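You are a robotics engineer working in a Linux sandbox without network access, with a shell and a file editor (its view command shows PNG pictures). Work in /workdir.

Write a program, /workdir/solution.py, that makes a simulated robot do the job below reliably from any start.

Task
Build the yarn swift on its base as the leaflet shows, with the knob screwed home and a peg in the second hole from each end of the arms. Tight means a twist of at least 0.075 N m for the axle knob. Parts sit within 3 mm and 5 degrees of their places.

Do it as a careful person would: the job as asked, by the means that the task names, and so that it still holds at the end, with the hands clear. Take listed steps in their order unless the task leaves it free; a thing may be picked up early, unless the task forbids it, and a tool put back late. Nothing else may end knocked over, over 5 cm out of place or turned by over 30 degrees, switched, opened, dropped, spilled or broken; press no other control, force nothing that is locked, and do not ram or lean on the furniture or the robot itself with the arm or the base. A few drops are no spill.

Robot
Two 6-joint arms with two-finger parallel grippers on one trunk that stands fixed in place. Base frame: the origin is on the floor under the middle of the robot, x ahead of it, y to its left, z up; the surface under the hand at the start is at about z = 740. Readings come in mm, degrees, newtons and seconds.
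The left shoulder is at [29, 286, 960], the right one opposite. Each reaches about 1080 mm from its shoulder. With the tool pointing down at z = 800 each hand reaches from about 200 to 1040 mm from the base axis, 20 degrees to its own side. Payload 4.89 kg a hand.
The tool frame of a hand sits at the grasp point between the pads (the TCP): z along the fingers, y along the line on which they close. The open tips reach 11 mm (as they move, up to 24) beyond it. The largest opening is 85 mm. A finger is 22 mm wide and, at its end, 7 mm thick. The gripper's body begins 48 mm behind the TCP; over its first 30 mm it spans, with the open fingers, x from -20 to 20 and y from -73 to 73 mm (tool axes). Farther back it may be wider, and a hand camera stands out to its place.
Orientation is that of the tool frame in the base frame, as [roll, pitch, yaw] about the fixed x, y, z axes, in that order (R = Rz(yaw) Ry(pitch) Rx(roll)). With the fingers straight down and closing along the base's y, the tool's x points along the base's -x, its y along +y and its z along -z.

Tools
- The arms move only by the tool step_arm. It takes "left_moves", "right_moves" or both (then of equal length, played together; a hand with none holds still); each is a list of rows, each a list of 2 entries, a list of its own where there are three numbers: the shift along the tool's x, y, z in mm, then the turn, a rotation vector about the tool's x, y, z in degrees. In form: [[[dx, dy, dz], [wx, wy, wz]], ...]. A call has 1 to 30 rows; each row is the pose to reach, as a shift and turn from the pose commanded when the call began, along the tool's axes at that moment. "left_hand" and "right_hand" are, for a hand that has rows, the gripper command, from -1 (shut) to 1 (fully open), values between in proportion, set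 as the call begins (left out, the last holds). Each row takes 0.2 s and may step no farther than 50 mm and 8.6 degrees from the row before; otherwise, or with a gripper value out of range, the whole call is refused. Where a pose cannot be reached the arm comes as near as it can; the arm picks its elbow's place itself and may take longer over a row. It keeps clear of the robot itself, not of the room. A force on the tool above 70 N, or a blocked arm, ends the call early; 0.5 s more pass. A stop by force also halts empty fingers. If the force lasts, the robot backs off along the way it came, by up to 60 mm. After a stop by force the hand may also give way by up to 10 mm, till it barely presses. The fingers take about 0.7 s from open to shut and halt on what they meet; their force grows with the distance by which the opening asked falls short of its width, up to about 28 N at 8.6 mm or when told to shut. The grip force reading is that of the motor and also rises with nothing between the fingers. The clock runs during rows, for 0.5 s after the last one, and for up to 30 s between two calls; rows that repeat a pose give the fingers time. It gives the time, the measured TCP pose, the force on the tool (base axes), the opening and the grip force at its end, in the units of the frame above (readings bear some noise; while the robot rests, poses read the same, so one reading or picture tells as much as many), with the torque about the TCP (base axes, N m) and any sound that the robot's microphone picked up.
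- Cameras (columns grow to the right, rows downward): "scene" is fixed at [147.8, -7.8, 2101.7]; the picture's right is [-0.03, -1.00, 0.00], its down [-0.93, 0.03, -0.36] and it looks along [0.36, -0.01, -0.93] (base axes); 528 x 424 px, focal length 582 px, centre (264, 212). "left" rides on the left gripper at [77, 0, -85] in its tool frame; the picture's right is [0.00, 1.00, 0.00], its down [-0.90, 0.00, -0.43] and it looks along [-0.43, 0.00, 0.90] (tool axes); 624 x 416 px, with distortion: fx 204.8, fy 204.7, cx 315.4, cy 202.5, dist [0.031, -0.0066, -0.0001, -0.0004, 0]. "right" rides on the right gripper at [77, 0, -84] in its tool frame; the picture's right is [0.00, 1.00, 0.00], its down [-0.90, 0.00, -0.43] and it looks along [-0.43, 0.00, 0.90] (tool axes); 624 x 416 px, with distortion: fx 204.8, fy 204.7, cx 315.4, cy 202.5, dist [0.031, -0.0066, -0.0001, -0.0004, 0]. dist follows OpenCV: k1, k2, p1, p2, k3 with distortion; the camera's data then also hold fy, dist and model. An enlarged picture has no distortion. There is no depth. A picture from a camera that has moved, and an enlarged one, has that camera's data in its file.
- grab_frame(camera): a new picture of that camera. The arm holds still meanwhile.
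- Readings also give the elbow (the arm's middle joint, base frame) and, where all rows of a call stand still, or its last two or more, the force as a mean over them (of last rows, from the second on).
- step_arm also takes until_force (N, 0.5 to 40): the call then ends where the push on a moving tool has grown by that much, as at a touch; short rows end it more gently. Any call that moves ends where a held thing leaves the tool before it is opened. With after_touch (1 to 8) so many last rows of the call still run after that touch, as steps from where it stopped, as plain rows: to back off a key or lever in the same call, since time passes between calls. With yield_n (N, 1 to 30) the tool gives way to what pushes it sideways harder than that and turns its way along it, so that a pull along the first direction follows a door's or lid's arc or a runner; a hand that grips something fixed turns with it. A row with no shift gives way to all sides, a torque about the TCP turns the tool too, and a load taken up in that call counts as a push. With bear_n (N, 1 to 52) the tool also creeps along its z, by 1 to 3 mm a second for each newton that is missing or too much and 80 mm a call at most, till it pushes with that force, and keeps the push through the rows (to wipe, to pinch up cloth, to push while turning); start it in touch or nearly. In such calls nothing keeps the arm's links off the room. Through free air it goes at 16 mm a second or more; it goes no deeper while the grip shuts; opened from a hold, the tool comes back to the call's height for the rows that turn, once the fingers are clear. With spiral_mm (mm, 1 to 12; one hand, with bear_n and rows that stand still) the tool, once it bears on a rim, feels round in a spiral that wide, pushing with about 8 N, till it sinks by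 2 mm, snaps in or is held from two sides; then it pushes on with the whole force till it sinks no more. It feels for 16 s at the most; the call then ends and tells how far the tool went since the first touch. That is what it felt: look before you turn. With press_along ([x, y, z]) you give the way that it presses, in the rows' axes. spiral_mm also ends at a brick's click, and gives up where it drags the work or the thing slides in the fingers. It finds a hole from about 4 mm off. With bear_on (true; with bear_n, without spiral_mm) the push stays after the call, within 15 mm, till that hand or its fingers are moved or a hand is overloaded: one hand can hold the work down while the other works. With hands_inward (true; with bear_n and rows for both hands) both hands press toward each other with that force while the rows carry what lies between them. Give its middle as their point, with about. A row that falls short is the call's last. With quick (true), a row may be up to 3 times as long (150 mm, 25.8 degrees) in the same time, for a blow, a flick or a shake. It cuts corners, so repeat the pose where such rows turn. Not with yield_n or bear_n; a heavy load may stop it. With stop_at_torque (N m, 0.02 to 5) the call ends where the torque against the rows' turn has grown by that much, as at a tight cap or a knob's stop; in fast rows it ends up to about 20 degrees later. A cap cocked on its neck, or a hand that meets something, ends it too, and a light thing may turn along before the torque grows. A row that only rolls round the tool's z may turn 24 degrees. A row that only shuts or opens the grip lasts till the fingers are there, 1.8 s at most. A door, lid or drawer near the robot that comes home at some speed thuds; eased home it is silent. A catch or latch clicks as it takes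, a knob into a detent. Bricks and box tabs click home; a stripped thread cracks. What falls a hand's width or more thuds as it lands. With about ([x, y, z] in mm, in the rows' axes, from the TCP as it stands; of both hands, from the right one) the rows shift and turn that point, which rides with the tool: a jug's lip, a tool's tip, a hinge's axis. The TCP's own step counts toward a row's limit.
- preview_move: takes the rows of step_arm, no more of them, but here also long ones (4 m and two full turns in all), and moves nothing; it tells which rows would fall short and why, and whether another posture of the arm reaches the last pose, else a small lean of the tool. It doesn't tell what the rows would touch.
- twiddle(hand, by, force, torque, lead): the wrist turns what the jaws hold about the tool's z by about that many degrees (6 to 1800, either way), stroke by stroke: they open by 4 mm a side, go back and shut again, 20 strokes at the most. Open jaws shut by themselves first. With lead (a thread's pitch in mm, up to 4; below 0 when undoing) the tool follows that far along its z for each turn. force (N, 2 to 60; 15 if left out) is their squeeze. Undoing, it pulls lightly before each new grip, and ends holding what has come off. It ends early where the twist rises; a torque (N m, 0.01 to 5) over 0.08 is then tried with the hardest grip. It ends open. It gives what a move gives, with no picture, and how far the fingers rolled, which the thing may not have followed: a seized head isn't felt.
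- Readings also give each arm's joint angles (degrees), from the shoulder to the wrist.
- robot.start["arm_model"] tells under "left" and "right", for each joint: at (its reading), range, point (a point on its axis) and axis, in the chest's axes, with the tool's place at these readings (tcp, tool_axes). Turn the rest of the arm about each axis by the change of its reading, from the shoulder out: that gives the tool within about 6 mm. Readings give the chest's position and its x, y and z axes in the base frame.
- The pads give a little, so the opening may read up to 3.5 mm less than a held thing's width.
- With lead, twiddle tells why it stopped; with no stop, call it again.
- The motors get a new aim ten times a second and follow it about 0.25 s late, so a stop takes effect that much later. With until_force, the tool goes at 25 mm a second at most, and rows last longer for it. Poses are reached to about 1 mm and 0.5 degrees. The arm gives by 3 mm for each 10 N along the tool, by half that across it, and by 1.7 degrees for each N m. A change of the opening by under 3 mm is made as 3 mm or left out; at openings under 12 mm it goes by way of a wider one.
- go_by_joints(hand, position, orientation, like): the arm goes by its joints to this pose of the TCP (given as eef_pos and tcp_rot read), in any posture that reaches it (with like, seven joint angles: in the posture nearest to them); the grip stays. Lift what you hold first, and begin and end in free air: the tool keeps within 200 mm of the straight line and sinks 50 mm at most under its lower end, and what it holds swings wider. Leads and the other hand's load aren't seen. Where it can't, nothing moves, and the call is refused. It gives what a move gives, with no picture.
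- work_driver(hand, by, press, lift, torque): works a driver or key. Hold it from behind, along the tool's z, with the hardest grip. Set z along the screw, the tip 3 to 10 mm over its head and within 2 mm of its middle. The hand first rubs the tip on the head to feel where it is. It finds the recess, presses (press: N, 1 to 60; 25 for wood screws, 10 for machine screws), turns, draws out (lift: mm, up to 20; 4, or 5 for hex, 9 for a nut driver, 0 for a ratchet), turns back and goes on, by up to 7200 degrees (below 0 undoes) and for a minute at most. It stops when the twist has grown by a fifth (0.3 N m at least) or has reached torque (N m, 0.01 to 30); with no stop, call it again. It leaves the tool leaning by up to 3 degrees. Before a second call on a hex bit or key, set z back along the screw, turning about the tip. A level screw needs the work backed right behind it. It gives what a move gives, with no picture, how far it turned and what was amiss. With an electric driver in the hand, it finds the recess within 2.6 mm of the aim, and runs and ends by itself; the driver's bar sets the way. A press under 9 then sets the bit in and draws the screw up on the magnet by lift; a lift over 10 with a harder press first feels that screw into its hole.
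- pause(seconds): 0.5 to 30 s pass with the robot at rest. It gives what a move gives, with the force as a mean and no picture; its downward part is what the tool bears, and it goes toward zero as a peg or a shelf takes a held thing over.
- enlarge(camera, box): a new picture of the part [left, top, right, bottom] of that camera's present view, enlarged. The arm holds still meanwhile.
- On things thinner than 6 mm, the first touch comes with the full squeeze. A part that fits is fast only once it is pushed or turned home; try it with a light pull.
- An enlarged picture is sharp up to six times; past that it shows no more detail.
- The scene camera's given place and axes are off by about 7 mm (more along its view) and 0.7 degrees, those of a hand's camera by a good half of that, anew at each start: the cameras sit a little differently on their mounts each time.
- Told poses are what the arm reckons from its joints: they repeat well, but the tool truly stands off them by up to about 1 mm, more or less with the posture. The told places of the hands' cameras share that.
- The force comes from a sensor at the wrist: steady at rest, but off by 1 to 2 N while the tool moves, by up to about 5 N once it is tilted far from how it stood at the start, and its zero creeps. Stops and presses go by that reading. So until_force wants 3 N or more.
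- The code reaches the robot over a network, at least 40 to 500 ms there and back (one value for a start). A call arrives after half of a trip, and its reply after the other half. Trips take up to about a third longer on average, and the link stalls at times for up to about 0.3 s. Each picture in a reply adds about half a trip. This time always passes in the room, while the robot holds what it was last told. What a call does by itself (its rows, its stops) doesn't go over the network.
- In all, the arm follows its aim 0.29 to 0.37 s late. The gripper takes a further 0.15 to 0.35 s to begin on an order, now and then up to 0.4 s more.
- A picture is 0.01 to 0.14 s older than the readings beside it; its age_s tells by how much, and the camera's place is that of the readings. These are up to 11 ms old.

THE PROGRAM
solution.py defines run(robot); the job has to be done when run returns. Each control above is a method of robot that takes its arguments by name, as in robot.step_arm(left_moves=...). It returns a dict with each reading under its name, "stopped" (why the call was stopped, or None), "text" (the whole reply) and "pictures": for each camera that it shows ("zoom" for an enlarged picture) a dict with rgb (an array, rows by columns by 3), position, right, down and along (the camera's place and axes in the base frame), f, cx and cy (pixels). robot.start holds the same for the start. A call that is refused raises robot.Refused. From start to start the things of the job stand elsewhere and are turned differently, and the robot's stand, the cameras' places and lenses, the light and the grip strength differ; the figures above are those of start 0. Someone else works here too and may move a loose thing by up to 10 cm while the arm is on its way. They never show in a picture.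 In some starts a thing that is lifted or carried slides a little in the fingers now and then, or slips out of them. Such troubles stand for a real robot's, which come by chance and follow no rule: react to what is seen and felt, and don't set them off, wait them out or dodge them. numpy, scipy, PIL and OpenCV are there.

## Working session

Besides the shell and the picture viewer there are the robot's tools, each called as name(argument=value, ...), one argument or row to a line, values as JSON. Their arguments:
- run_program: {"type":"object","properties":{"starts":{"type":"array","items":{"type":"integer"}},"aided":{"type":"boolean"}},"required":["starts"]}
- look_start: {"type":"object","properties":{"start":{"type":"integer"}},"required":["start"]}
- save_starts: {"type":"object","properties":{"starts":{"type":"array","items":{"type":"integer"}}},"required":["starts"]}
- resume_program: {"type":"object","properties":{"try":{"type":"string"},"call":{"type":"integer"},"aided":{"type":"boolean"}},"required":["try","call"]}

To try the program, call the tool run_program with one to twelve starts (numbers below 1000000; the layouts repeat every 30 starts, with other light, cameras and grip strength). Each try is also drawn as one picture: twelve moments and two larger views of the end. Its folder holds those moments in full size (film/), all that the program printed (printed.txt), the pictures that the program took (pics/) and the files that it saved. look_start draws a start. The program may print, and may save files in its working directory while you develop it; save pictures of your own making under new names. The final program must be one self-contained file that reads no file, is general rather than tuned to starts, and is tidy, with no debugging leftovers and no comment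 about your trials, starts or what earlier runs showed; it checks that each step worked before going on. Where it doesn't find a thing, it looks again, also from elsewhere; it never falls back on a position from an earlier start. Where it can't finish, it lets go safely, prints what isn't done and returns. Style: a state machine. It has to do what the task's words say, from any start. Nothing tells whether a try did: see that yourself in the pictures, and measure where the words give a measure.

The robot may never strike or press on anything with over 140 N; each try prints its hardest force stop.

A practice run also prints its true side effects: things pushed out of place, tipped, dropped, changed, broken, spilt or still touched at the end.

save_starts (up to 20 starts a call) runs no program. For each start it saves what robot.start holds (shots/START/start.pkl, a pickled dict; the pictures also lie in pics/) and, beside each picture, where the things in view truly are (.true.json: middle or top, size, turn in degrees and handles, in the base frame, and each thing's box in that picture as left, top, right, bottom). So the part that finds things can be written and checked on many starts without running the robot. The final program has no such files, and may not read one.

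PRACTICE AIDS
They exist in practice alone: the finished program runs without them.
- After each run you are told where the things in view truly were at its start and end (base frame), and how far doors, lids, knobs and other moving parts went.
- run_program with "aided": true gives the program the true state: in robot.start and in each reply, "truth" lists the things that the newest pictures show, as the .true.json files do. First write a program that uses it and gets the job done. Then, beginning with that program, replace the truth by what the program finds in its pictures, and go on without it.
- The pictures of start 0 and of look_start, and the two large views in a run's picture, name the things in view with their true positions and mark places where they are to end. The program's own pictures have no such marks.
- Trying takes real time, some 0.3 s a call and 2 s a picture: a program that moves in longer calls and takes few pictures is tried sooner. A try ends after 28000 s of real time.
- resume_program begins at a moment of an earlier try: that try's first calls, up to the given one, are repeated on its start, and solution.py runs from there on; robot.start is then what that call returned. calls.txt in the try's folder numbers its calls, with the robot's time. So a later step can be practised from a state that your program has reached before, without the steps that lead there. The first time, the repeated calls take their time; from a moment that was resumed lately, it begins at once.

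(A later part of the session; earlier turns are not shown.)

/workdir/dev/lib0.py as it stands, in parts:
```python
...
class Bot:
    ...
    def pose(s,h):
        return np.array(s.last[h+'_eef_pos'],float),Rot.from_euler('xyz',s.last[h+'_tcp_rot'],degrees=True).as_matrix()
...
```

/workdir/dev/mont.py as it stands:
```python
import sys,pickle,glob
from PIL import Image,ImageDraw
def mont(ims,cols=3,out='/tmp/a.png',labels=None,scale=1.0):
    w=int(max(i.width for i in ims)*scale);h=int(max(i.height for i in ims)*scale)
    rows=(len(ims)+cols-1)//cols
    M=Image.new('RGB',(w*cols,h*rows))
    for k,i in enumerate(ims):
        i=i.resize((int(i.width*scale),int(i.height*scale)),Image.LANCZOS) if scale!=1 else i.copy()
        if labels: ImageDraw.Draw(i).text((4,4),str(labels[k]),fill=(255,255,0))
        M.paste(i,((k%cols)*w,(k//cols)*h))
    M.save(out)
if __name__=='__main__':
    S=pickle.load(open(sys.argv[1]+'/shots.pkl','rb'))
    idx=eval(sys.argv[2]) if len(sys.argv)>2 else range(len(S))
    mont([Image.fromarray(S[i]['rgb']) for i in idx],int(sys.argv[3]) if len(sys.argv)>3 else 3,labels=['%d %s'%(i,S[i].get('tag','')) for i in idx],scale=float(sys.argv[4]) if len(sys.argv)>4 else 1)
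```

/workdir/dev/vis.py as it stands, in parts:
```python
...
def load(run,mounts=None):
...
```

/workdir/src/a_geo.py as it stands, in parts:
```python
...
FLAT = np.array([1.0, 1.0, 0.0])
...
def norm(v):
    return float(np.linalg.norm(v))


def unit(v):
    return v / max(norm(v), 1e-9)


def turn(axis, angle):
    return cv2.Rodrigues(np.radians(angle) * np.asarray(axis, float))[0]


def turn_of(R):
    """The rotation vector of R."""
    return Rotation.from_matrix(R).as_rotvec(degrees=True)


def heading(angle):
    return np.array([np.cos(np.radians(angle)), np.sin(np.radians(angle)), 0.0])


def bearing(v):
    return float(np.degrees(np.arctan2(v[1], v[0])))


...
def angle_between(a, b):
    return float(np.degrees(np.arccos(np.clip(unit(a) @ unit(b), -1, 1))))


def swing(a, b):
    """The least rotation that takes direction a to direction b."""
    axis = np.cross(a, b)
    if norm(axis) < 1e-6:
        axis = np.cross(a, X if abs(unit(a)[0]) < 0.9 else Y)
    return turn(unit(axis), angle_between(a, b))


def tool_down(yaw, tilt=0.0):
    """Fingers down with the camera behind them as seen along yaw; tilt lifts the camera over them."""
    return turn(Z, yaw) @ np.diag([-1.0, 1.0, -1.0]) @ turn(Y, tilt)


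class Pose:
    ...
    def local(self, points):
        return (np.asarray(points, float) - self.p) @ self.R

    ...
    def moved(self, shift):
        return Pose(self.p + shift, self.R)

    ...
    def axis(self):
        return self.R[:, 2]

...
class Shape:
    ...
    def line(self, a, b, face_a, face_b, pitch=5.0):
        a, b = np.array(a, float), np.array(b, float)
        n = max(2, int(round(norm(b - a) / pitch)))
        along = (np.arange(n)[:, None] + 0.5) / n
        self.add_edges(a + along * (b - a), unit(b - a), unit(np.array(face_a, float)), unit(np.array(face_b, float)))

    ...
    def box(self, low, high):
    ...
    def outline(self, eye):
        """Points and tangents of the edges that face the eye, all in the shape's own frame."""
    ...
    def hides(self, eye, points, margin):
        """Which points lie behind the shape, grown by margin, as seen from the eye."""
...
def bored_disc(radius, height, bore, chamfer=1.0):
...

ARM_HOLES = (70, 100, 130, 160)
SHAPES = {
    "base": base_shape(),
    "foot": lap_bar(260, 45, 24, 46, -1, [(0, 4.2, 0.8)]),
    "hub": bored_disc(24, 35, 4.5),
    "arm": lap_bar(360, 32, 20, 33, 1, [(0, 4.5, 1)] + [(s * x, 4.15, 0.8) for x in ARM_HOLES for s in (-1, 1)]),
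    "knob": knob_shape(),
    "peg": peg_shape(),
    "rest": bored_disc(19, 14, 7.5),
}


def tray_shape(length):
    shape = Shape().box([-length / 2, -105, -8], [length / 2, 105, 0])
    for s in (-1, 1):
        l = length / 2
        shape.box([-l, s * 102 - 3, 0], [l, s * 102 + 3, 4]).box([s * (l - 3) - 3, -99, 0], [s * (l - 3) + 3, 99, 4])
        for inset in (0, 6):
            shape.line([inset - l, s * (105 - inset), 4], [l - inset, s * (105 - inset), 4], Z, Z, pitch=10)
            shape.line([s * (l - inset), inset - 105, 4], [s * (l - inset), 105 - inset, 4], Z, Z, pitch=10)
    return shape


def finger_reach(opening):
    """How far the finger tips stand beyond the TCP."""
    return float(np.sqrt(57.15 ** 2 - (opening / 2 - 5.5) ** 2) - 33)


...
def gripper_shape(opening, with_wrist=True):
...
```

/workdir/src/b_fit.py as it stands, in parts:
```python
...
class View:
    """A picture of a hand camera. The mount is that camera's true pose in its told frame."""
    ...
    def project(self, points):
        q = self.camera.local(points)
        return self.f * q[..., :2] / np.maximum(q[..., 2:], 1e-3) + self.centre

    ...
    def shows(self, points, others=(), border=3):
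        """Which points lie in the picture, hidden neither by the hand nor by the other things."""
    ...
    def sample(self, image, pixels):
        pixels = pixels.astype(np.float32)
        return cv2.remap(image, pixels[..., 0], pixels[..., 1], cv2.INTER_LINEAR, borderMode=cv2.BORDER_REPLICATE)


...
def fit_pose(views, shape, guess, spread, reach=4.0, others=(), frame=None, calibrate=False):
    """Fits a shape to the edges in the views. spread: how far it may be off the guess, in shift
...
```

```bash
cd /workdir && python - <<'E'
s=open('src/a_geo.py').read()
i=s.index("ARM_HOLES = ");j=s.index("def tray_shape")
tail=s[i:j].rstrip()+"\n"
s=s[:i]+s[j:]+'''

def fittings_tray_shape():
    shape = tray_shape(310).box([95, -90, 0], [135, 90, 20])
    for s in (-1, 1):
        shape.line([115 + 20 * s, -90, 20], [115 + 20 * s, 90, 20], Z, Z)
        shape.line([95, 90 * s, 20], [135, 90 * s, 20], Z, Z)
    return shape


'''+tail.replace('''    "rest": bored_disc(19, 14, 7.5),
''','''    "rest": bored_disc(19, 14, 7.5),
    "arm tray": tray_shape(380),
    "fittings tray": fittings_tray_shape(),
''')
open('src/a_geo.py','w').write(s)
E
cat > src/c_find.py <<'E'


# ---------------------------------------------------------------- finding things

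TABLE = 740.0
DARK_WOOD, LIGHT_WOOD = (0.28, 0.22, 0.11), (0.12, 0.28, 0.11)
# Log ratios of red to green and of green to blue, and how widely they scatter.
COLOURS = {"base": DARK_WOOD, "foot": DARK_WOOD, "hub": DARK_WOOD, "arm": LIGHT_WOOD, "arm tray": LIGHT_WOOD,
           "fittings tray": LIGHT_WOOD, "knob": (0.27, 1.0, 0.28), "peg": (0.5, 0.56, 0.14), "rest": (0.0, 0.03, 0.09)}

UPRIGHT, OVERTURNED, ON_SIDE, LYING = np.eye(3), turn(X, 180), turn(X, 90), turn(Y, 90)
# The ways a thing can lie, each with the turn after which it looks the same again (0: any turn).
USUAL_LIES = {"base": [(UPRIGHT, 180)], "foot": [(UPRIGHT, 180)], "hub": [(UPRIGHT, 0)], "knob": [(UPRIGHT, 0)],
              "arm": [(UPRIGHT, 180), (OVERTURNED, 180)], "peg": [], "rest": [(UPRIGHT, 0)],
              "arm tray": [(UPRIGHT, 180)], "fittings tray": [(UPRIGHT, 360)]}
FALLEN_LIES = {"foot": [(OVERTURNED, 180), (ON_SIDE, 360)], "hub": [(LYING, 180)], "arm": [(ON_SIDE, 360)],
               "knob": [(OVERTURNED, 0), (turn(Y, 50), 360), (LYING, 360)], "peg": [(LYING, 360)], "rest": [(LYING, 180)]}


def likeness(rgb, kind):
    """How much each colour is like that of the kind, from 0 to 1."""
    red, green, blue = np.moveaxis(np.log(rgb + 10), -1, 0)
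    warm, yellow, scatter = COLOURS[kind]
    return np.exp(-0.5 * ((red - green - warm) ** 2 + (green - blue - yellow) ** 2) / scatter ** 2)


def colour_match(views, kind, pose, others):
    """The share of a supposed thing's visible surface that has its colour."""
    shape, samples = SHAPES[kind], [np.zeros(1)]
    points = pose(shape.skin[::1 + len(shape.skin) // 300] * 0.93)
    for view in views:
        pixels = view.project(points[view.shows(points, others)])
        if len(pixels):
            samples.append(likeness(view.sample(view.rgb, pixels[None])[0], kind))
    return float(np.concatenate(samples).mean())


class Template:
    """What a thing shows from straight above: edge points with their normals, and points of its face."""

    def __init__(self, shape, lie):
        eye = lie.T @ (3000 * Z)
        points, tangents = shape.outline(eye)
        seen = ~shape.hides(eye, points + 2.5 * unit(eye), -0.3)
        points, tangents = points[seen] @ lie.T, tangents[seen] @ lie.T
        level = np.abs(tangents[:, 2]) < 0.8
        pick = np.random.default_rng(0).permutation(np.flatnonzero(level))[:90]
        self.points, self.normals = points[pick] * FLAT, np.degrees(np.arctan2(tangents[pick, 0], -tangents[pick, 1]))
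        self.height = float(np.median(points[pick, 2]))
        self.depth = -float((shape.skin @ lie.T)[:, 2].min())
        self.radius = float(np.linalg.norm(self.points, axis=1).max())
        spots = np.random.default_rng(0).uniform(self.points.min(axis=0), self.points.max(axis=0), (200, 3)) - 200 * Z
        self.face = spots[shape.hides(eye, spots * [0.93, 0.93, 1] @ lie, -2.5)][:24] * FLAT * 0.9


class Plan:
    """A picture redrawn as the view from straight above of the level plane at a height."""

    PITCH, CELLS, BINS = 2.5, 400, 8

    def __init__(self, view, height, kind):
        camera, sight = view.camera, view.ray(view.centre)
        middle = camera.p + sight * min((height - camera.p[2]) / min(sight[2], -0.1), 450)
        self.corner = middle * FLAT - FLAT * self.PITCH * self.CELLS / 2 + height * Z
        lens = np.array([[view.f, 0, view.centre[0]], [0, view.f, view.centre[1]], [0, 0, 1]])
        fine = self.PITCH / 2
        warp = lens @ camera.R.T @ np.column_stack([fine * X, fine * Y, self.corner - camera.p])
        rgb = cv2.warpPerspective(view.rgb, warp, (2 * self.CELLS,) * 2, flags=cv2.INTER_LINEAR | cv2.WARP_INVERSE_MAP)
        tone = cv2.GaussianBlur(np.log(rgb + 40), (0, 0), 0.7)
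        dx, dy = cv2.Sobel(tone, -1, 1, 0) / 8, cv2.Sobel(tone, -1, 0, 1) / 8
        xx, xy, yy = (np.einsum("ijk,ijk->ij", a, b) for a, b in ((dx, dx), (dx, dy), (dy, dy)))
        energy = xx + yy + 1e-9
        strength = energy / (energy + 0.03 ** 2)
        self.edges = []
        for k in range(self.BINS):
            c, s = map(float, heading(180 * k / self.BINS)[:2])
            share = (c * c * xx + 2 * c * s * xy + s * s * yy) / energy
            self.edges.append(np.ascontiguousarray(cv2.dilate(strength * (share * share) ** 2, np.ones((3, 3)))[::2, ::2]))
        self.colour = likeness(rgb[::2, ::2], kind).astype(np.float32)

    def gather(self, layers, points):
        """For every cell: the mean of the layers at the given offsets from it."""
        n = self.CELLS
        total = np.zeros((n, n), np.float32)
        for layer, (x, y) in zip(layers, np.rint(points[:, :2] / self.PITCH).astype(int)):
            total[max(-y, 0):n - max(y, 0), max(-x, 0):n - max(x, 0)] += layer[max(y, 0):n + min(y, 0), max(x, 0):n + min(x, 0)]
        return total / len(points)

    def matches(self, template, period, count):
        """The best places for the template, as (score, point, yaw)."""
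        best, yaws = np.zeros((2, self.CELLS, self.CELLS), np.float32)
        for yaw in np.arange(0, max(period, 1), min(np.degrees(5 / template.radius), 12)):
            R = turn(Z, yaw).T
            bins = np.rint((template.normals + yaw) * self.BINS / 180).astype(int) % self.BINS
            score = self.gather([self.edges[k] for k in bins], template.points @ R)
            score *= 0.3 + 0.7 * self.gather(itertools.repeat(self.colour), template.face @ R)
            yaws[score > best] = yaw
            best = np.maximum(best, score)
        rows, columns = np.nonzero((best == cv2.dilate(best, np.ones((11, 11)))) & (best > 0.22))
        found = [(best[r, c], self.corner + self.PITCH * np.array([c, r, 0]), yaws[r, c]) for r, c in zip(rows, columns)]
        return sorted(found, key=lambda match: -match[0])[:count]


def guesses(view, kind, lies, floor, count):
    """Poses in which a thing of the kind may lie in the view, on a floor of about that height."""
    for lie, period in lies:
        template = Template(SHAPES[kind], lie)
        plan = Plan(view, floor + template.depth + template.height, kind)
        for _, point, yaw in plan.matches(template, period, count):
            yield Pose(point - template.height * Z, turn(Z, yaw) @ lie)
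E
cat > dev/t6.py <<'E'
exec(open('/workdir/dev/vis.py').read())
N={'cross foot':'foot','swift hub':'hub','swift arm':'arm','skein peg':'peg','yarn rest':'rest','axle knob':'knob','swift base':'base','arm board':'arm tray','fittings board':'fittings tray'}
for run in ['011_start%d'%n for n in (33,36,37,41,44,45)]:
    V,m=load(run); T=list({(t['name'],tuple(t['centre'])):t for t in V[0].truth}.values())
    def err(k,p):
        c=[t for t in T if N.get(t['name'])==k]
        t=min(c,key=lambda t:norm((t['centre']-p.p)*FLAT)); return norm((t['centre']-p.p)*FLAT)
    print(run)
    for h,i0,ib in(('left',2,5),('right',9,12)):
        g=list(guesses(V[i0],'base',USUAL_LIES['base'],TABLE,3))
        g=min(g,key=lambda p:err('base',p))
        f=fit_pose(V[ib:ib+4],SHAPES['base'],g,[10,10,4,.5,.5,5],10,calibrate=True)
        print(' ',h,'base guess err %.1f'%err('base',g),'cal %.2f'%f.score,f.pose.p,m[h].p)
        for k in (('foot','arm','arm tray') if h=='left' else ('hub','knob','rest','fittings tray')):
            t=time.time();out=[]
            for g in guesses(V[i0+1],k,USUAL_LIES[k],TABLE+(0 if 'tray' in k else 6),6 if k=='rest' else 3):
                f=fit_pose(V[i0+1:i0+3],SHAPES[k],g,[6,6,6,8,8,4],5)
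                out.append('%.0f/%.1f%s s%.2f c%.2f'%(err(k,g),err(k,f.pose),'v' if f.pose.axis[2]<0 else '',f.score,colour_match(V[i0+1:i0+3],k,f.pose,[])))
            print('   ',k,'%.1fs'%(time.time()-t),' | '.join(out))
E
python dev/t6.py
```

```text
011_start33
  left base guess err 7.3 cal 0.64 [651.69 -48.74 751.54] [-1.23 -1.21 -6.99]
    foot 0.8s 2/1.2 s0.68 c0.73 | 33/35.8 s0.42 c0.65 | 235/241.0 s0.35 c0.67
    arm 2.1s 3/1.7 s0.66 c0.90 | 2/1.7 s0.58 c0.81 | 29/30.7 s0.47 c0.85 | 3/1.8v s0.63 c0.90 | 2/1.7v s0.67 c0.81 | 29/30.8v s0.51 c0.86
    arm tray 1.0s 2/1.5 s0.64 c0.86 | 31/31.9 s0.43 c0.79 | 47/47.5 s0.39 c0.71
  right base guess err 3.6 cal 0.65 [652.2  -49.59 752.  ] [ 2.02 -0.43 -1.81]
    hub 0.1s 2/0.3 s0.64 c0.82 | 307/310.8 s0.34 c0.82 | 221/226.1 s0.20 c0.35
    knob 0.1s 3/0.6 s0.52 c0.68 | 385/377.8 s0.34 c0.20 | 550/550.8 s0.15 c0.46
    rest 0.2s 1/0.6 s0.66 c0.85 | 1/0.8 s0.69 c0.88 | 1/0.4 s0.57 c0.94 | 1/0.1 s0.62 c0.88 | 351/351.4 s0.45 c0.36 | 221/223.0 s0.36 c0.57
    fittings tray 1.7s 3/0.2 s0.66 c0.48 | 54/55.4 s0.47 c0.44 | 52/48.6 s0.37 c0.37
011_start36
  left base guess err 15.8 cal 0.69 [ 653.18 -100.2   751.7 ] [-6.73 -3.58 -6.43]
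    foot 0.7s 1/0.4 s0.71 c0.82 | 287/290.8 s0.39 c0.69 | 77/77.1 s0.30 c0.37
    arm 1.8s 1/0.9 s0.75 c0.79 | 0/0.5 s0.64 c0.69 | 31/29.1 s0.51 c0.76 | 1/0.8v s0.72 c0.77 | 0/0.5v s0.73 c0.67 | 31/29.1v s0.56 c0.77
    arm tray 1.0s 1/0.2 s0.73 c0.71 | 77/78.7 s0.46 c0.60 | 64/65.7 s0.33 c0.55
  right base guess err 4.2 cal 0.69 [651.68 -99.35 751.73] [-0.98 -4.4   0.04]
    hub 0.1s 3/1.5 s0.68 c0.69 | 292/295.3 s0.34 c0.56 | 401/401.8 s0.37 c0.27
    knob 0.1s 2/0.9 s0.57 c0.71 | 291/283.7 s0.30 c0.24 | 324/323.4 s0.30 c0.35
    rest 0.2s 1/1.0 s0.60 c0.83 | 1/0.5 s0.65 c0.73 | 1/1.0 s0.66 c0.72 | 0/1.6 s0.53 c0.84 | 248/244.1 s0.07 c0.26 | 346/344.2 s0.37 c0.16
    fittings tray 1.8s 4/1.1 s0.69 c0.60 | 48/46.8 s0.39 c0.49 | 54/55.0 s0.58 c0.54
011_start37
  left base guess err 3.5 cal 0.66 [651.37 -49.18 751.49] [ 0.74 -2.74 -0.26]
    foot 0.7s 4/0.5 s0.66 c0.79 | 224/233.1 s0.41 c0.74 | 130/130.0 s0.26 c0.33
    arm 2.0s 1/1.7 s0.69 c0.71 | 1/1.6 s0.60 c0.51 | 30/31.6 s0.48 c0.68 | 1/1.9v s0.67 c0.71 | 1/1.5v s0.69 c0.51 | 30/31.5v s0.52 c0.69
    arm tray 1.0s 4/2.2 s0.61 c0.65 | 28/25.3 s0.41 c0.61 | 49/49.7 s0.41 c0.55
  right base guess err 2.2 cal 0.61 [653.84 -50.4  752.19] [-1.24  1.62  1.22]
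    hub 0.1s 2/1.6 s0.65 c0.64 | 325/328.2 s0.27 c0.60 | 228/230.2 s0.20 c0.34
    knob 0.1s 1/0.7 s0.50 c0.75 | 398/399.4 s0.22 c0.21 | 561/562.7 s0.15 c0.44
    rest 0.2s 4/2.2 s0.56 c0.92 | 3/2.3 s0.61 c0.84 | 5/3.0 s0.61 c0.82 | 3/2.3 s0.59 c0.85 | 232/232.6 s0.14 c0.02 | 207/209.8 s0.12 c0.01
    fittings tray 1.7s 4/1.8 s0.67 c0.75 | 33/38.9 s0.50 c0.73 | 53/53.5 s0.54 c0.68
011_start41
  left base guess err 3.2 cal 0.65 [752.95 101.55 750.52] [ 3.86 -2.57  0.44]
    foot 0.7s 1/0.6 s0.65 c0.72 | 213/222.5 s0.42 c0.63 | 124/128.2 s0.24 c0.45
    arm 1.9s 2/1.3 s0.63 c0.81 | 3/2.9 s0.58 c0.75 | 29/29.4 s0.45 c0.78 | 2/1.3v s0.62 c0.81 | 3/2.5v s0.63 c0.75 | 29/29.2v s0.48 c0.79
    arm tray 1.0s 6/1.1 s0.65 c0.78 | 49/50.3 s0.39 c0.63 | 73/75.7 s0.27 c0.56
  right base guess err 7.3 cal 0.69 [751.71  99.1  751.84] [-0.37  0.5   2.03]
    hub 0.1s 1/1.1 s0.71 c0.65 | 274/276.3 s0.31 c0.52 | 178/183.4 s0.21 c0.30
    knob 0.1s 4/1.6 s0.60 c0.77 | 378/368.5 s0.35 c0.21 | 460/460.9 s0.25 c0.26
    rest 0.2s 1/1.2 s0.65 c0.89 | 1/1.1 s0.69 c0.79 | 1/1.0 s0.69 c0.81 | 1/1.3 s0.70 c0.76 | 254/250.8 s0.21 c0.25 | 449/449.1 s0.38 c0.15
    fittings tray 1.7s 3/1.0 s0.70 c0.70 | 30/29.9 s0.39 c0.64 | 52/54.9 s0.56 c0.61
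011_start44
  left base guess err 4.3 cal 0.64 [ 800.41 -100.88  751.19] [ 1.61 -2.36 -5.82]
    foot 0.7s 2/2.1 s0.70 c0.82 | 259/266.5 s0.41 c0.74 | 156/158.9 s0.31 c0.28
    arm 1.9s 3/2.3 s0.67 c0.79 | 2/2.4 s0.59 c0.62 | 33/31.6 s0.47 c0.75 | 3/2.3v s0.64 c0.80 | 2/2.4v s0.67 c0.63 | 31/31.7v s0.51 c0.77
    arm tray 1.0s 3/2.3 s0.62 c0.71 | 50/51.2 s0.41 c0.60 | 46/45.8 s0.45 c0.67
  right base guess err 3.9 cal 0.67 [802.18 -99.68 752.41] [ 2.99 -2.74  1.74]
    hub 0.1s 2/0.9 s0.73 c0.78 | 296/297.6 s0.31 c0.69 | 200/204.9 s0.20 c0.38
    knob 0.1s 1/0.8 s0.57 c0.79 | 395/390.9 s0.33 c0.19 | 427/428.4 s0.26 c0.37
    rest 0.2s 1/0.8 s0.68 c0.77 | 3/0.7 s0.62 c0.92 | 2/1.9 s0.64 c0.81 | 1/0.7 s0.60 c0.85 | 392/389.7 s0.37 c0.24 | 345/345.3 s0.41 c0.26
    fittings tray 1.7s 4/0.6 s0.69 c0.57 | 39/39.6 s0.28 c0.47 | 56/51.5 s0.37 c0.42
011_start45
  left base guess err 5.8 cal 0.68 [800.8  100.87 750.8 ] [ 2.69 -1.12  9.8 ]
    foot 0.8s 1/1.3 s0.74 c0.86 | 37/37.1 s0.45 c0.80 | 134/135.5 s0.37 c0.35
    arm 2.1s 3/1.1 s0.71 c0.88 | 1/1.8 s0.65 c0.85 | 28/29.0 s0.51 c0.84 | 3/1.2v s0.71 c0.85 | 3/1.4v s0.71 c0.84 | 32/31.1v s0.56 c0.84
    arm tray 1.1s 2/1.7 s0.75 c0.74 | 30/35.4 s0.53 c0.69 | 94/91.5 s0.49 c0.62
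  right base guess err 19.0 cal 0.62 [802.51 100.37 751.23] [ 1.32  1.45 -6.7 ]
    hub 0.1s 2/0.6 s0.67 c0.83 | 301/304.4 s0.30 c0.72 | 210/211.9 s0.16 c0.37
    knob 0.1s 2/1.4 s0.49 c0.78 | 347/344.8 s0.33 c0.19 | 386/387.2 s0.23 c0.30
    rest 0.2s 2/1.7 s0.63 c0.83 | 3/1.4 s0.59 c0.86 | 2/1.1 s0.63 c0.85 | 1/1.2 s0.59 c0.92 | 304/303.6 s0.00 c0.00 | 325/321.9 s0.46 c0.05
    fittings tray 1.8s 3/0.8 s0.67 c0.76 | 32/39.6 s0.49 c0.70 | 52/54.6 s0.57 c0.66
```

```bash
cd /workdir && cat > src/d_hand.py <<'E'


# ---------------------------------------------------------------- the hands

class Trouble(Exception):
    """A step did not go as planned."""


class Hand:
    """One arm with its gripper and camera. aim is the pose last commanded, pose the one measured."""

    ARM_SPAN, ARM_OFFSET, WRIST, TOOL = 817.0, 134.0, 100.0, 242.0
    OPEN = 85.0

    def __init__(self, robot, name):
        start = robot.start
        self.robot, self.name, self.side = robot, name, 1 if name == "left" else -1
        chest = Pose(start["chest position"], np.transpose(start["chest axes"]))
        self.shoulder = chest(start["arm_model"][name]["point"][0])
        self.home = Pose([430, 520 * self.side, 1070], tool_down(0))
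        self.mount = Pose()
        self.load = self.hold = None
        self.read(start)
        self.aim = self.pose
        first = View(start["pictures"][name], self.pose, self.opening, self.mount)
        self.eye, self.f, self.centre, self.size = self.pose.inv() @ first.told, first.f, first.centre, first.size

    def read(self, reply):
        R = Rotation.from_euler("xyz", reply[self.name + "_tcp_rot"], degrees=True).as_matrix()
        self.pose = Pose(reply[self.name + "_eef_pos"], R)
        self.opening = float(np.clip(reply[self.name + "_opening"], 0, self.OPEN))
        self.force = np.array(reply[self.name + "_ft_force"], float)
        return reply

    def wrist_axes(self, p, z):
        """For a tool at p pointing along z: the reach left in the arm, and the tool's x and y at zero roll."""
        wrist = p - self.TOOL * z - self.shoulder
        pan = bearing(wrist) + self.side * np.degrees(np.arcsin(self.ARM_OFFSET / max(norm(wrist[:2]), self.ARM_OFFSET)))
        across = heading(pan + 90)
        ahead = unit(np.cross(z, across))
        slack = self.ARM_SPAN - norm(wrist - self.WRIST * ahead + self.side * self.ARM_OFFSET * across)
        return slack, -ahead, np.cross(ahead, z)

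    def posture(self, pose):
        """The reach left in the arm and the roll of the last joint."""
        slack, x, y = self.wrist_axes(pose.p, pose.axis)
        return slack, bearing([pose.R[:, 0] @ x, pose.R[:, 0] @ y])

    def reaches(self, pose, spare):
        slack, roll = self.posture(pose)
        return slack > spare and abs(roll) < 172 - spare / 3

    def rolled(self, p, z, roll):
        _, x, y = self.wrist_axes(p, z)
        return Pose(p, np.column_stack([x, y, z]) @ turn(Z, roll))

    def way(self, a, b):
        """Poses from a to b on a straight line, rolling the way that the last joint allows."""
        rolls = self.posture(a)[1], self.posture(b)[1]
        count = max(norm(b.p - a.p) / 38, (abs(rolls[1] - rolls[0]) + angle_between(a.axis, b.axis)) / 7)
        return [self.rolled(a.p + t * (b.p - a.p), unit(a.axis + t * (b.axis - a.axis)), rolls[0] + t * (rolls[1] - rolls[0]))
                for t in np.linspace(0, 1, int(count) + 2)]

    def follow(self, poses, step=40.0, opening=None, **options):
        """Moves through the poses. Returns why the move was stopped, or None."""
        path = [self.aim]
        for pose in poses:
            last = path[-1]
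            shift, spin = pose.p - last.p, turn_of(pose.R @ last.R.T)
            count = int(max(norm(shift) / step, norm(spin) / 8.3)) + 1
            path += [Pose(last.p + t * shift, turn(spin, t) @ last.R) for t in np.arange(1, count + 1) / count]
        if opening is not None:
            options[self.name + "_hand"] = float(np.clip(2 * opening / self.OPEN - 1, -1, 1))
        path, stopped = path[1:], None
        while path and not stopped:
            rows = list(itertools.takewhile(lambda pose: norm(turn_of(self.aim.R.T @ pose.R)) < 160, path[:30]))
            path = path[len(rows):]
            options[self.name + "_moves"] = [[self.aim.local(p.p).tolist(), turn_of(self.aim.R.T @ p.R).tolist()] for p in rows]
            stopped = self.read(self.robot.step_arm(**options))["stopped"]
            self.aim = self.pose if stopped or "bear_n" in options else rows[-1]
        return stopped

    def move(self, poses, step=40.0, opening=None):
        """Moves through free air, and lets the measured pose correct the reckoning of the aim."""
        stopped = self.follow([*poses, poses[-1]], step, opening)
        if stopped:
            raise Trouble(f"the {self.name} hand was stopped: {stopped}")
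        shift, spin = self.pose.p - self.aim.p, turn_of(self.pose.R @ self.aim.R.T)
        trust = 1.0 if norm(shift) > 4 or norm(spin) > 1.5 else 0.35
        self.aim = Pose(self.aim.p + trust * shift, turn(spin, trust) @ self.aim.R)

    def settle_at(self, goal):
        """Goes to a pose as exactly as the joints allow. They stick in small moves, so each try takes a run-up."""
        aim = goal
        for _ in range(3):
            if self.follow([aim.moved(6 * Z + 5 * self.side * Y), aim.moved(6 * Z), aim, aim], 10):
                raise Trouble(f"the {self.name} hand was stopped over its goal")
            miss = goal.p - self.pose.p
            if norm(miss[:2]) < 0.35:
                break
            aim = aim.moved(miss)

    def set_opening(self, opening):
        self.follow([self.aim] * 2, opening=opening)
        before = np.inf
        while abs(self.opening - before) > 0.3:
            before = self.opening
            self.read(self.robot.pause(seconds=0.5))

    def photo(self, points=None):
        """A picture, enlarged to the given points if there are any."""
        if points is None:
            picture = self.read(self.robot.grab_frame(camera=self.name))["pictures"][self.name]
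        else:
            q = (self.pose @ self.eye @ self.mount).local(points)
            pixels = np.clip(self.f * q[:, :2] / np.maximum(q[:, 2:], 20) + self.centre, 0, self.size)
            low, high = pixels.min(axis=0), pixels.max(axis=0)
            half = self.size / 2 * np.clip(((high - low + 30) / self.size).max(), 0.22, 0.95)
            middle = np.clip((low + high) / 2, half, self.size - half)
            box = [int(edge) for edge in (*(middle - half), *(middle + half))]
            picture = self.read(self.robot.enlarge(camera=self.name, box=box))["pictures"]["zoom"]
        view = View(picture, self.pose, self.opening, self.mount)
        if self.load:
            view.blockers.append((self.load.shape, self.pose @ self.hold, 2.0))
        return view

    def viewpoint(self, point, distance, lean, roll, aside):
        """The pose from which the camera has the point above the fingers, aside degrees off its middle,
        with the tool leaning outward by lean."""
        z = turn(np.cross(unit((point - self.shoulder) * FLAT), Z), lean) @ -Z
        R = self.rolled(point - 100 * z, z, roll).R
        sight = self.eye.R @ unit(np.array([np.tan(np.radians(aside)), -0.21, 1]))
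        return Pose(point - R @ (distance * sight + self.eye.p), R)
E
cat > src/e_world.py <<'E'


# ---------------------------------------------------------------- the table and what is on it

COUNTS = {"arm tray": 1, "fittings tray": 1, "foot": 1, "arm": 2, "hub": 1, "knob": 1, "rest": 4, "peg": 4}
PEG_SOCKETS = [Pose([115, y, 59]) for y in (-69, -23, 23, 69)]
BARS = ("base", "foot", "arm")


class Thing:
    def __init__(self, kind, pose):
        self.kind, self.shape, self.pose = kind, SHAPES[kind], pose

    @property
    def skin(self):
        return self.pose(self.shape.skin)


def overlap(a, b):
    """How deep two things reach into each other."""
    return -min(a.shape.distance(a.pose.local(b.skin)).min(), b.shape.distance(b.pose.local(a.skin)).min())


def equivalents(kind, pose):
    """The poses in which a thing of the kind fills the same space."""
    if kind in BARS:
        return [pose, Pose(pose.p, pose.R @ turn(Z, 180))]
    axes = [pose.axis] + [-pose.axis] * (kind in ("hub", "rest"))
    level = turn(Z, bearing(pose.axis))
    return [Pose(pose.p, swing(Z, axis) @ level @ turn(Z, yaw)) for axis in axes if axis[2] > -0.7 or len(axes) == 1
            for yaw in range(0, 360, 15)]


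class Grip:
    """A way to hold a part: the tool's pose in the part's frame, the part's width and how much it is disliked."""

    def __init__(self, point, width, cost, tilt=0, bite=0.0, edge=0.0, face=UPRIGHT):
        R = tool_down(0, tilt)
        self.tool = Pose(R=face.T) @ Pose(np.array(point) - R @ [edge, 0, finger_reach(width) - bite], R)
        self.width, self.cost = width, cost


def bar_grips(width, height, depth, offset, faces):
    """Beside the middle, so that the axle passes the palm; best with the bore on the camera's side."""
    return [Grip([side * x, 0, height / 2 - depth], width, (x - offset) / 20 + (side < 0) * 0.6 + abs(tilt) / 25,
                 tilt, edge=-6 * np.sign(tilt), face=face)
            for face in faces for side in (1, -1) for x in (offset, offset + 15, offset + 35) for tilt in (0, -20, 20)]


def round_grips(width, z, tilts, lying_z):
    """At the height z from above, or across the middle of a part that lies on its side."""
    above = [Grip([0, 0, z + 5 * np.sin(np.radians(abs(tilt)))], width, cost, tilt, edge=-6 * np.sign(tilt)) for tilt, cost in tilts]
    return above + [Grip([0, 0, lying_z], width, 2.5, tilt, edge=4 * np.sign(tilt)) for tilt in (-45, 45)]


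GRIPS = {
    "foot": bar_grips(45, 24, 18, 42, [UPRIGHT]),
    "arm": bar_grips(32, 20, 16, 40, [UPRIGHT, OVERTURNED]),
    "hub": round_grips(48, -4.5, [(0, 0), (-25, 0.8)], -6),
    "knob": round_grips(32, -4, [(0, 0)], -3),
    "peg": round_grips(14, 30, [(0, 0), (-20, 0.6), (-35, 1.0), (-48, 1.4)], 30),
    "rest": round_grips(38, -4, [(30, 0), (-30, 0.3), (42, 0.6), (-42, 0.9)], -4),
}


class World:
    """The things found so far, and the room that they leave to the hands."""

    def __init__(self):
        self.things, self.table, self.back = [], TABLE, np.inf

    def of_kind(self, kind):
        return [thing for thing in self.things if thing.kind == kind]

    def near(self, point, *but):
        """Shapes and poses of the things that may hide something at the point."""
        return [(t.shape, t.pose) for t in self.things if t not in but and norm(t.pose.p - point) < 330]

    def gap(self, points, but=()):
        """The least room around the points. The table and the trays may be passed closer than other things,
        and the space behind the base, where the leaflet leans back, counts as taken."""
        least = min(4 * (points[:, 2].min() - self.table), (self.back + 0.45 * (points[:, 2] - self.table) - points[:, 0]).min())
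        for thing in self.things:
            if thing not in but:
                skin = thing.skin
                close = ((points > skin.min(axis=0) - 25) & (points < skin.max(axis=0) + 25)).all(axis=1)
                if close.any():
                    distance = thing.shape.distance(thing.pose.local(points[close])).min()
                    least = min(least, distance * (4 if "tray" in thing.kind else 1))
        return least

    def room(self, hand, tool):
        """The least room around the hand and its load with the tool at a pose."""
        points = tool(gripper_shape(round(hand.opening)).skin)
        if hand.load:
            points = np.concatenate([points, (tool @ hand.hold)(hand.load.shape.skin)])
        return self.gap(points, [hand.load])

    def stand(self, hand, poses, grip, part, rise=60.0):
        """For a part at any of the poses: the best place for the tool, as (cost, tool, opening around the part)."""
        ranked = []
        for pose in poses:
            tool = pose @ grip.tool
            lean = angle_between(tool.axis, -Z)
            if lean < 56 and hand.reaches(tool, 15) and hand.reaches(tool.moved(rise * Z), 12):
                slack, roll = hand.posture(tool.moved(rise * Z))
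                ranked.append(((roll / 160) ** 2 + lean / 60 + max(0, 50 - slack) / 30, tool))
        best = (np.inf, None, None)
        for cost, tool in sorted(ranked, key=lambda option: option[0]):
            for spare, penalty in ((18, 0), (9, 0.8)):
                if cost + penalty < best[0]:
                    opening = min(round(grip.width + spare), 85)
                    points = np.concatenate([tool(gripper_shape(opening).skin), tool(gripper_shape(round(grip.width)).skin),
                                             tool.moved(-35 * tool.axis)(gripper_shape(opening).skin)])
                    gap = self.gap(points, [part])
                    total = cost + penalty + max(0, 9 - gap) / 4
                    if gap > 1.5 and total < best[0]:
                        best = (total, tool, opening)
        return best

    def detect(self, views, kind, lies, floor, extra=()):
        """Things of the kind that the views show, as (quality, thing)."""
        found = []
        for guess in [*guesses(views[0], kind, lies, floor, COUNTS[kind] + 2), *extra]:
            fit = fit_pose(views, SHAPES[kind], guess, [6, 6, 6, 8, 8, 8], 5)
            colour = colour_match(views, kind, fit.pose, ())
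            quality = fit.score * (1 + colour) / 2
            if quality > 0.38 and colour > 0.35 and fit.points > 30:
                found.append((quality, Thing(kind, fit.pose)))
        return found

    def admit(self, found):
        """Takes in the best of the detected things as long as some of their kind are missing."""
        for _, thing in sorted(found, key=lambda item: -item[0]):
            rivals = [t for t in self.things if ("tray" in t.kind) == ("tray" in thing.kind)]
            if len(self.of_kind(thing.kind)) < COUNTS[thing.kind] and not any(self.clash(thing, t) for t in rivals):
                self.things.append(thing)

    @staticmethod
    def clash(a, b):
        if a.kind == b.kind and norm(a.pose.p - b.pose.p) < 12:
            return True
        if {a.kind, b.kind} in ({"peg", "arm"}, {"peg", "rest"}):
            return False
        return overlap(a, b) > (2.5 if "tray" in a.kind else 4.5)

    def take_stock(self, view_sets, kinds, fallen=False, floor=6.0):
        """Looks through sets of views for things of the kinds; trays come first, as one of them holds the pegs."""
        for kind in kinds:
            lies = USUAL_LIES[kind] + FALLEN_LIES.get(kind, []) * fallen
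            sockets = [tray.pose @ socket for tray in self.of_kind("fittings tray") for socket in PEG_SOCKETS] * (kind == "peg")
            height = self.table + (0 if "tray" in kind else floor)
            self.admit([item for views in view_sets for item in self.detect(views, kind, lies, height, sockets)])
E
```

```text
(no output)
```

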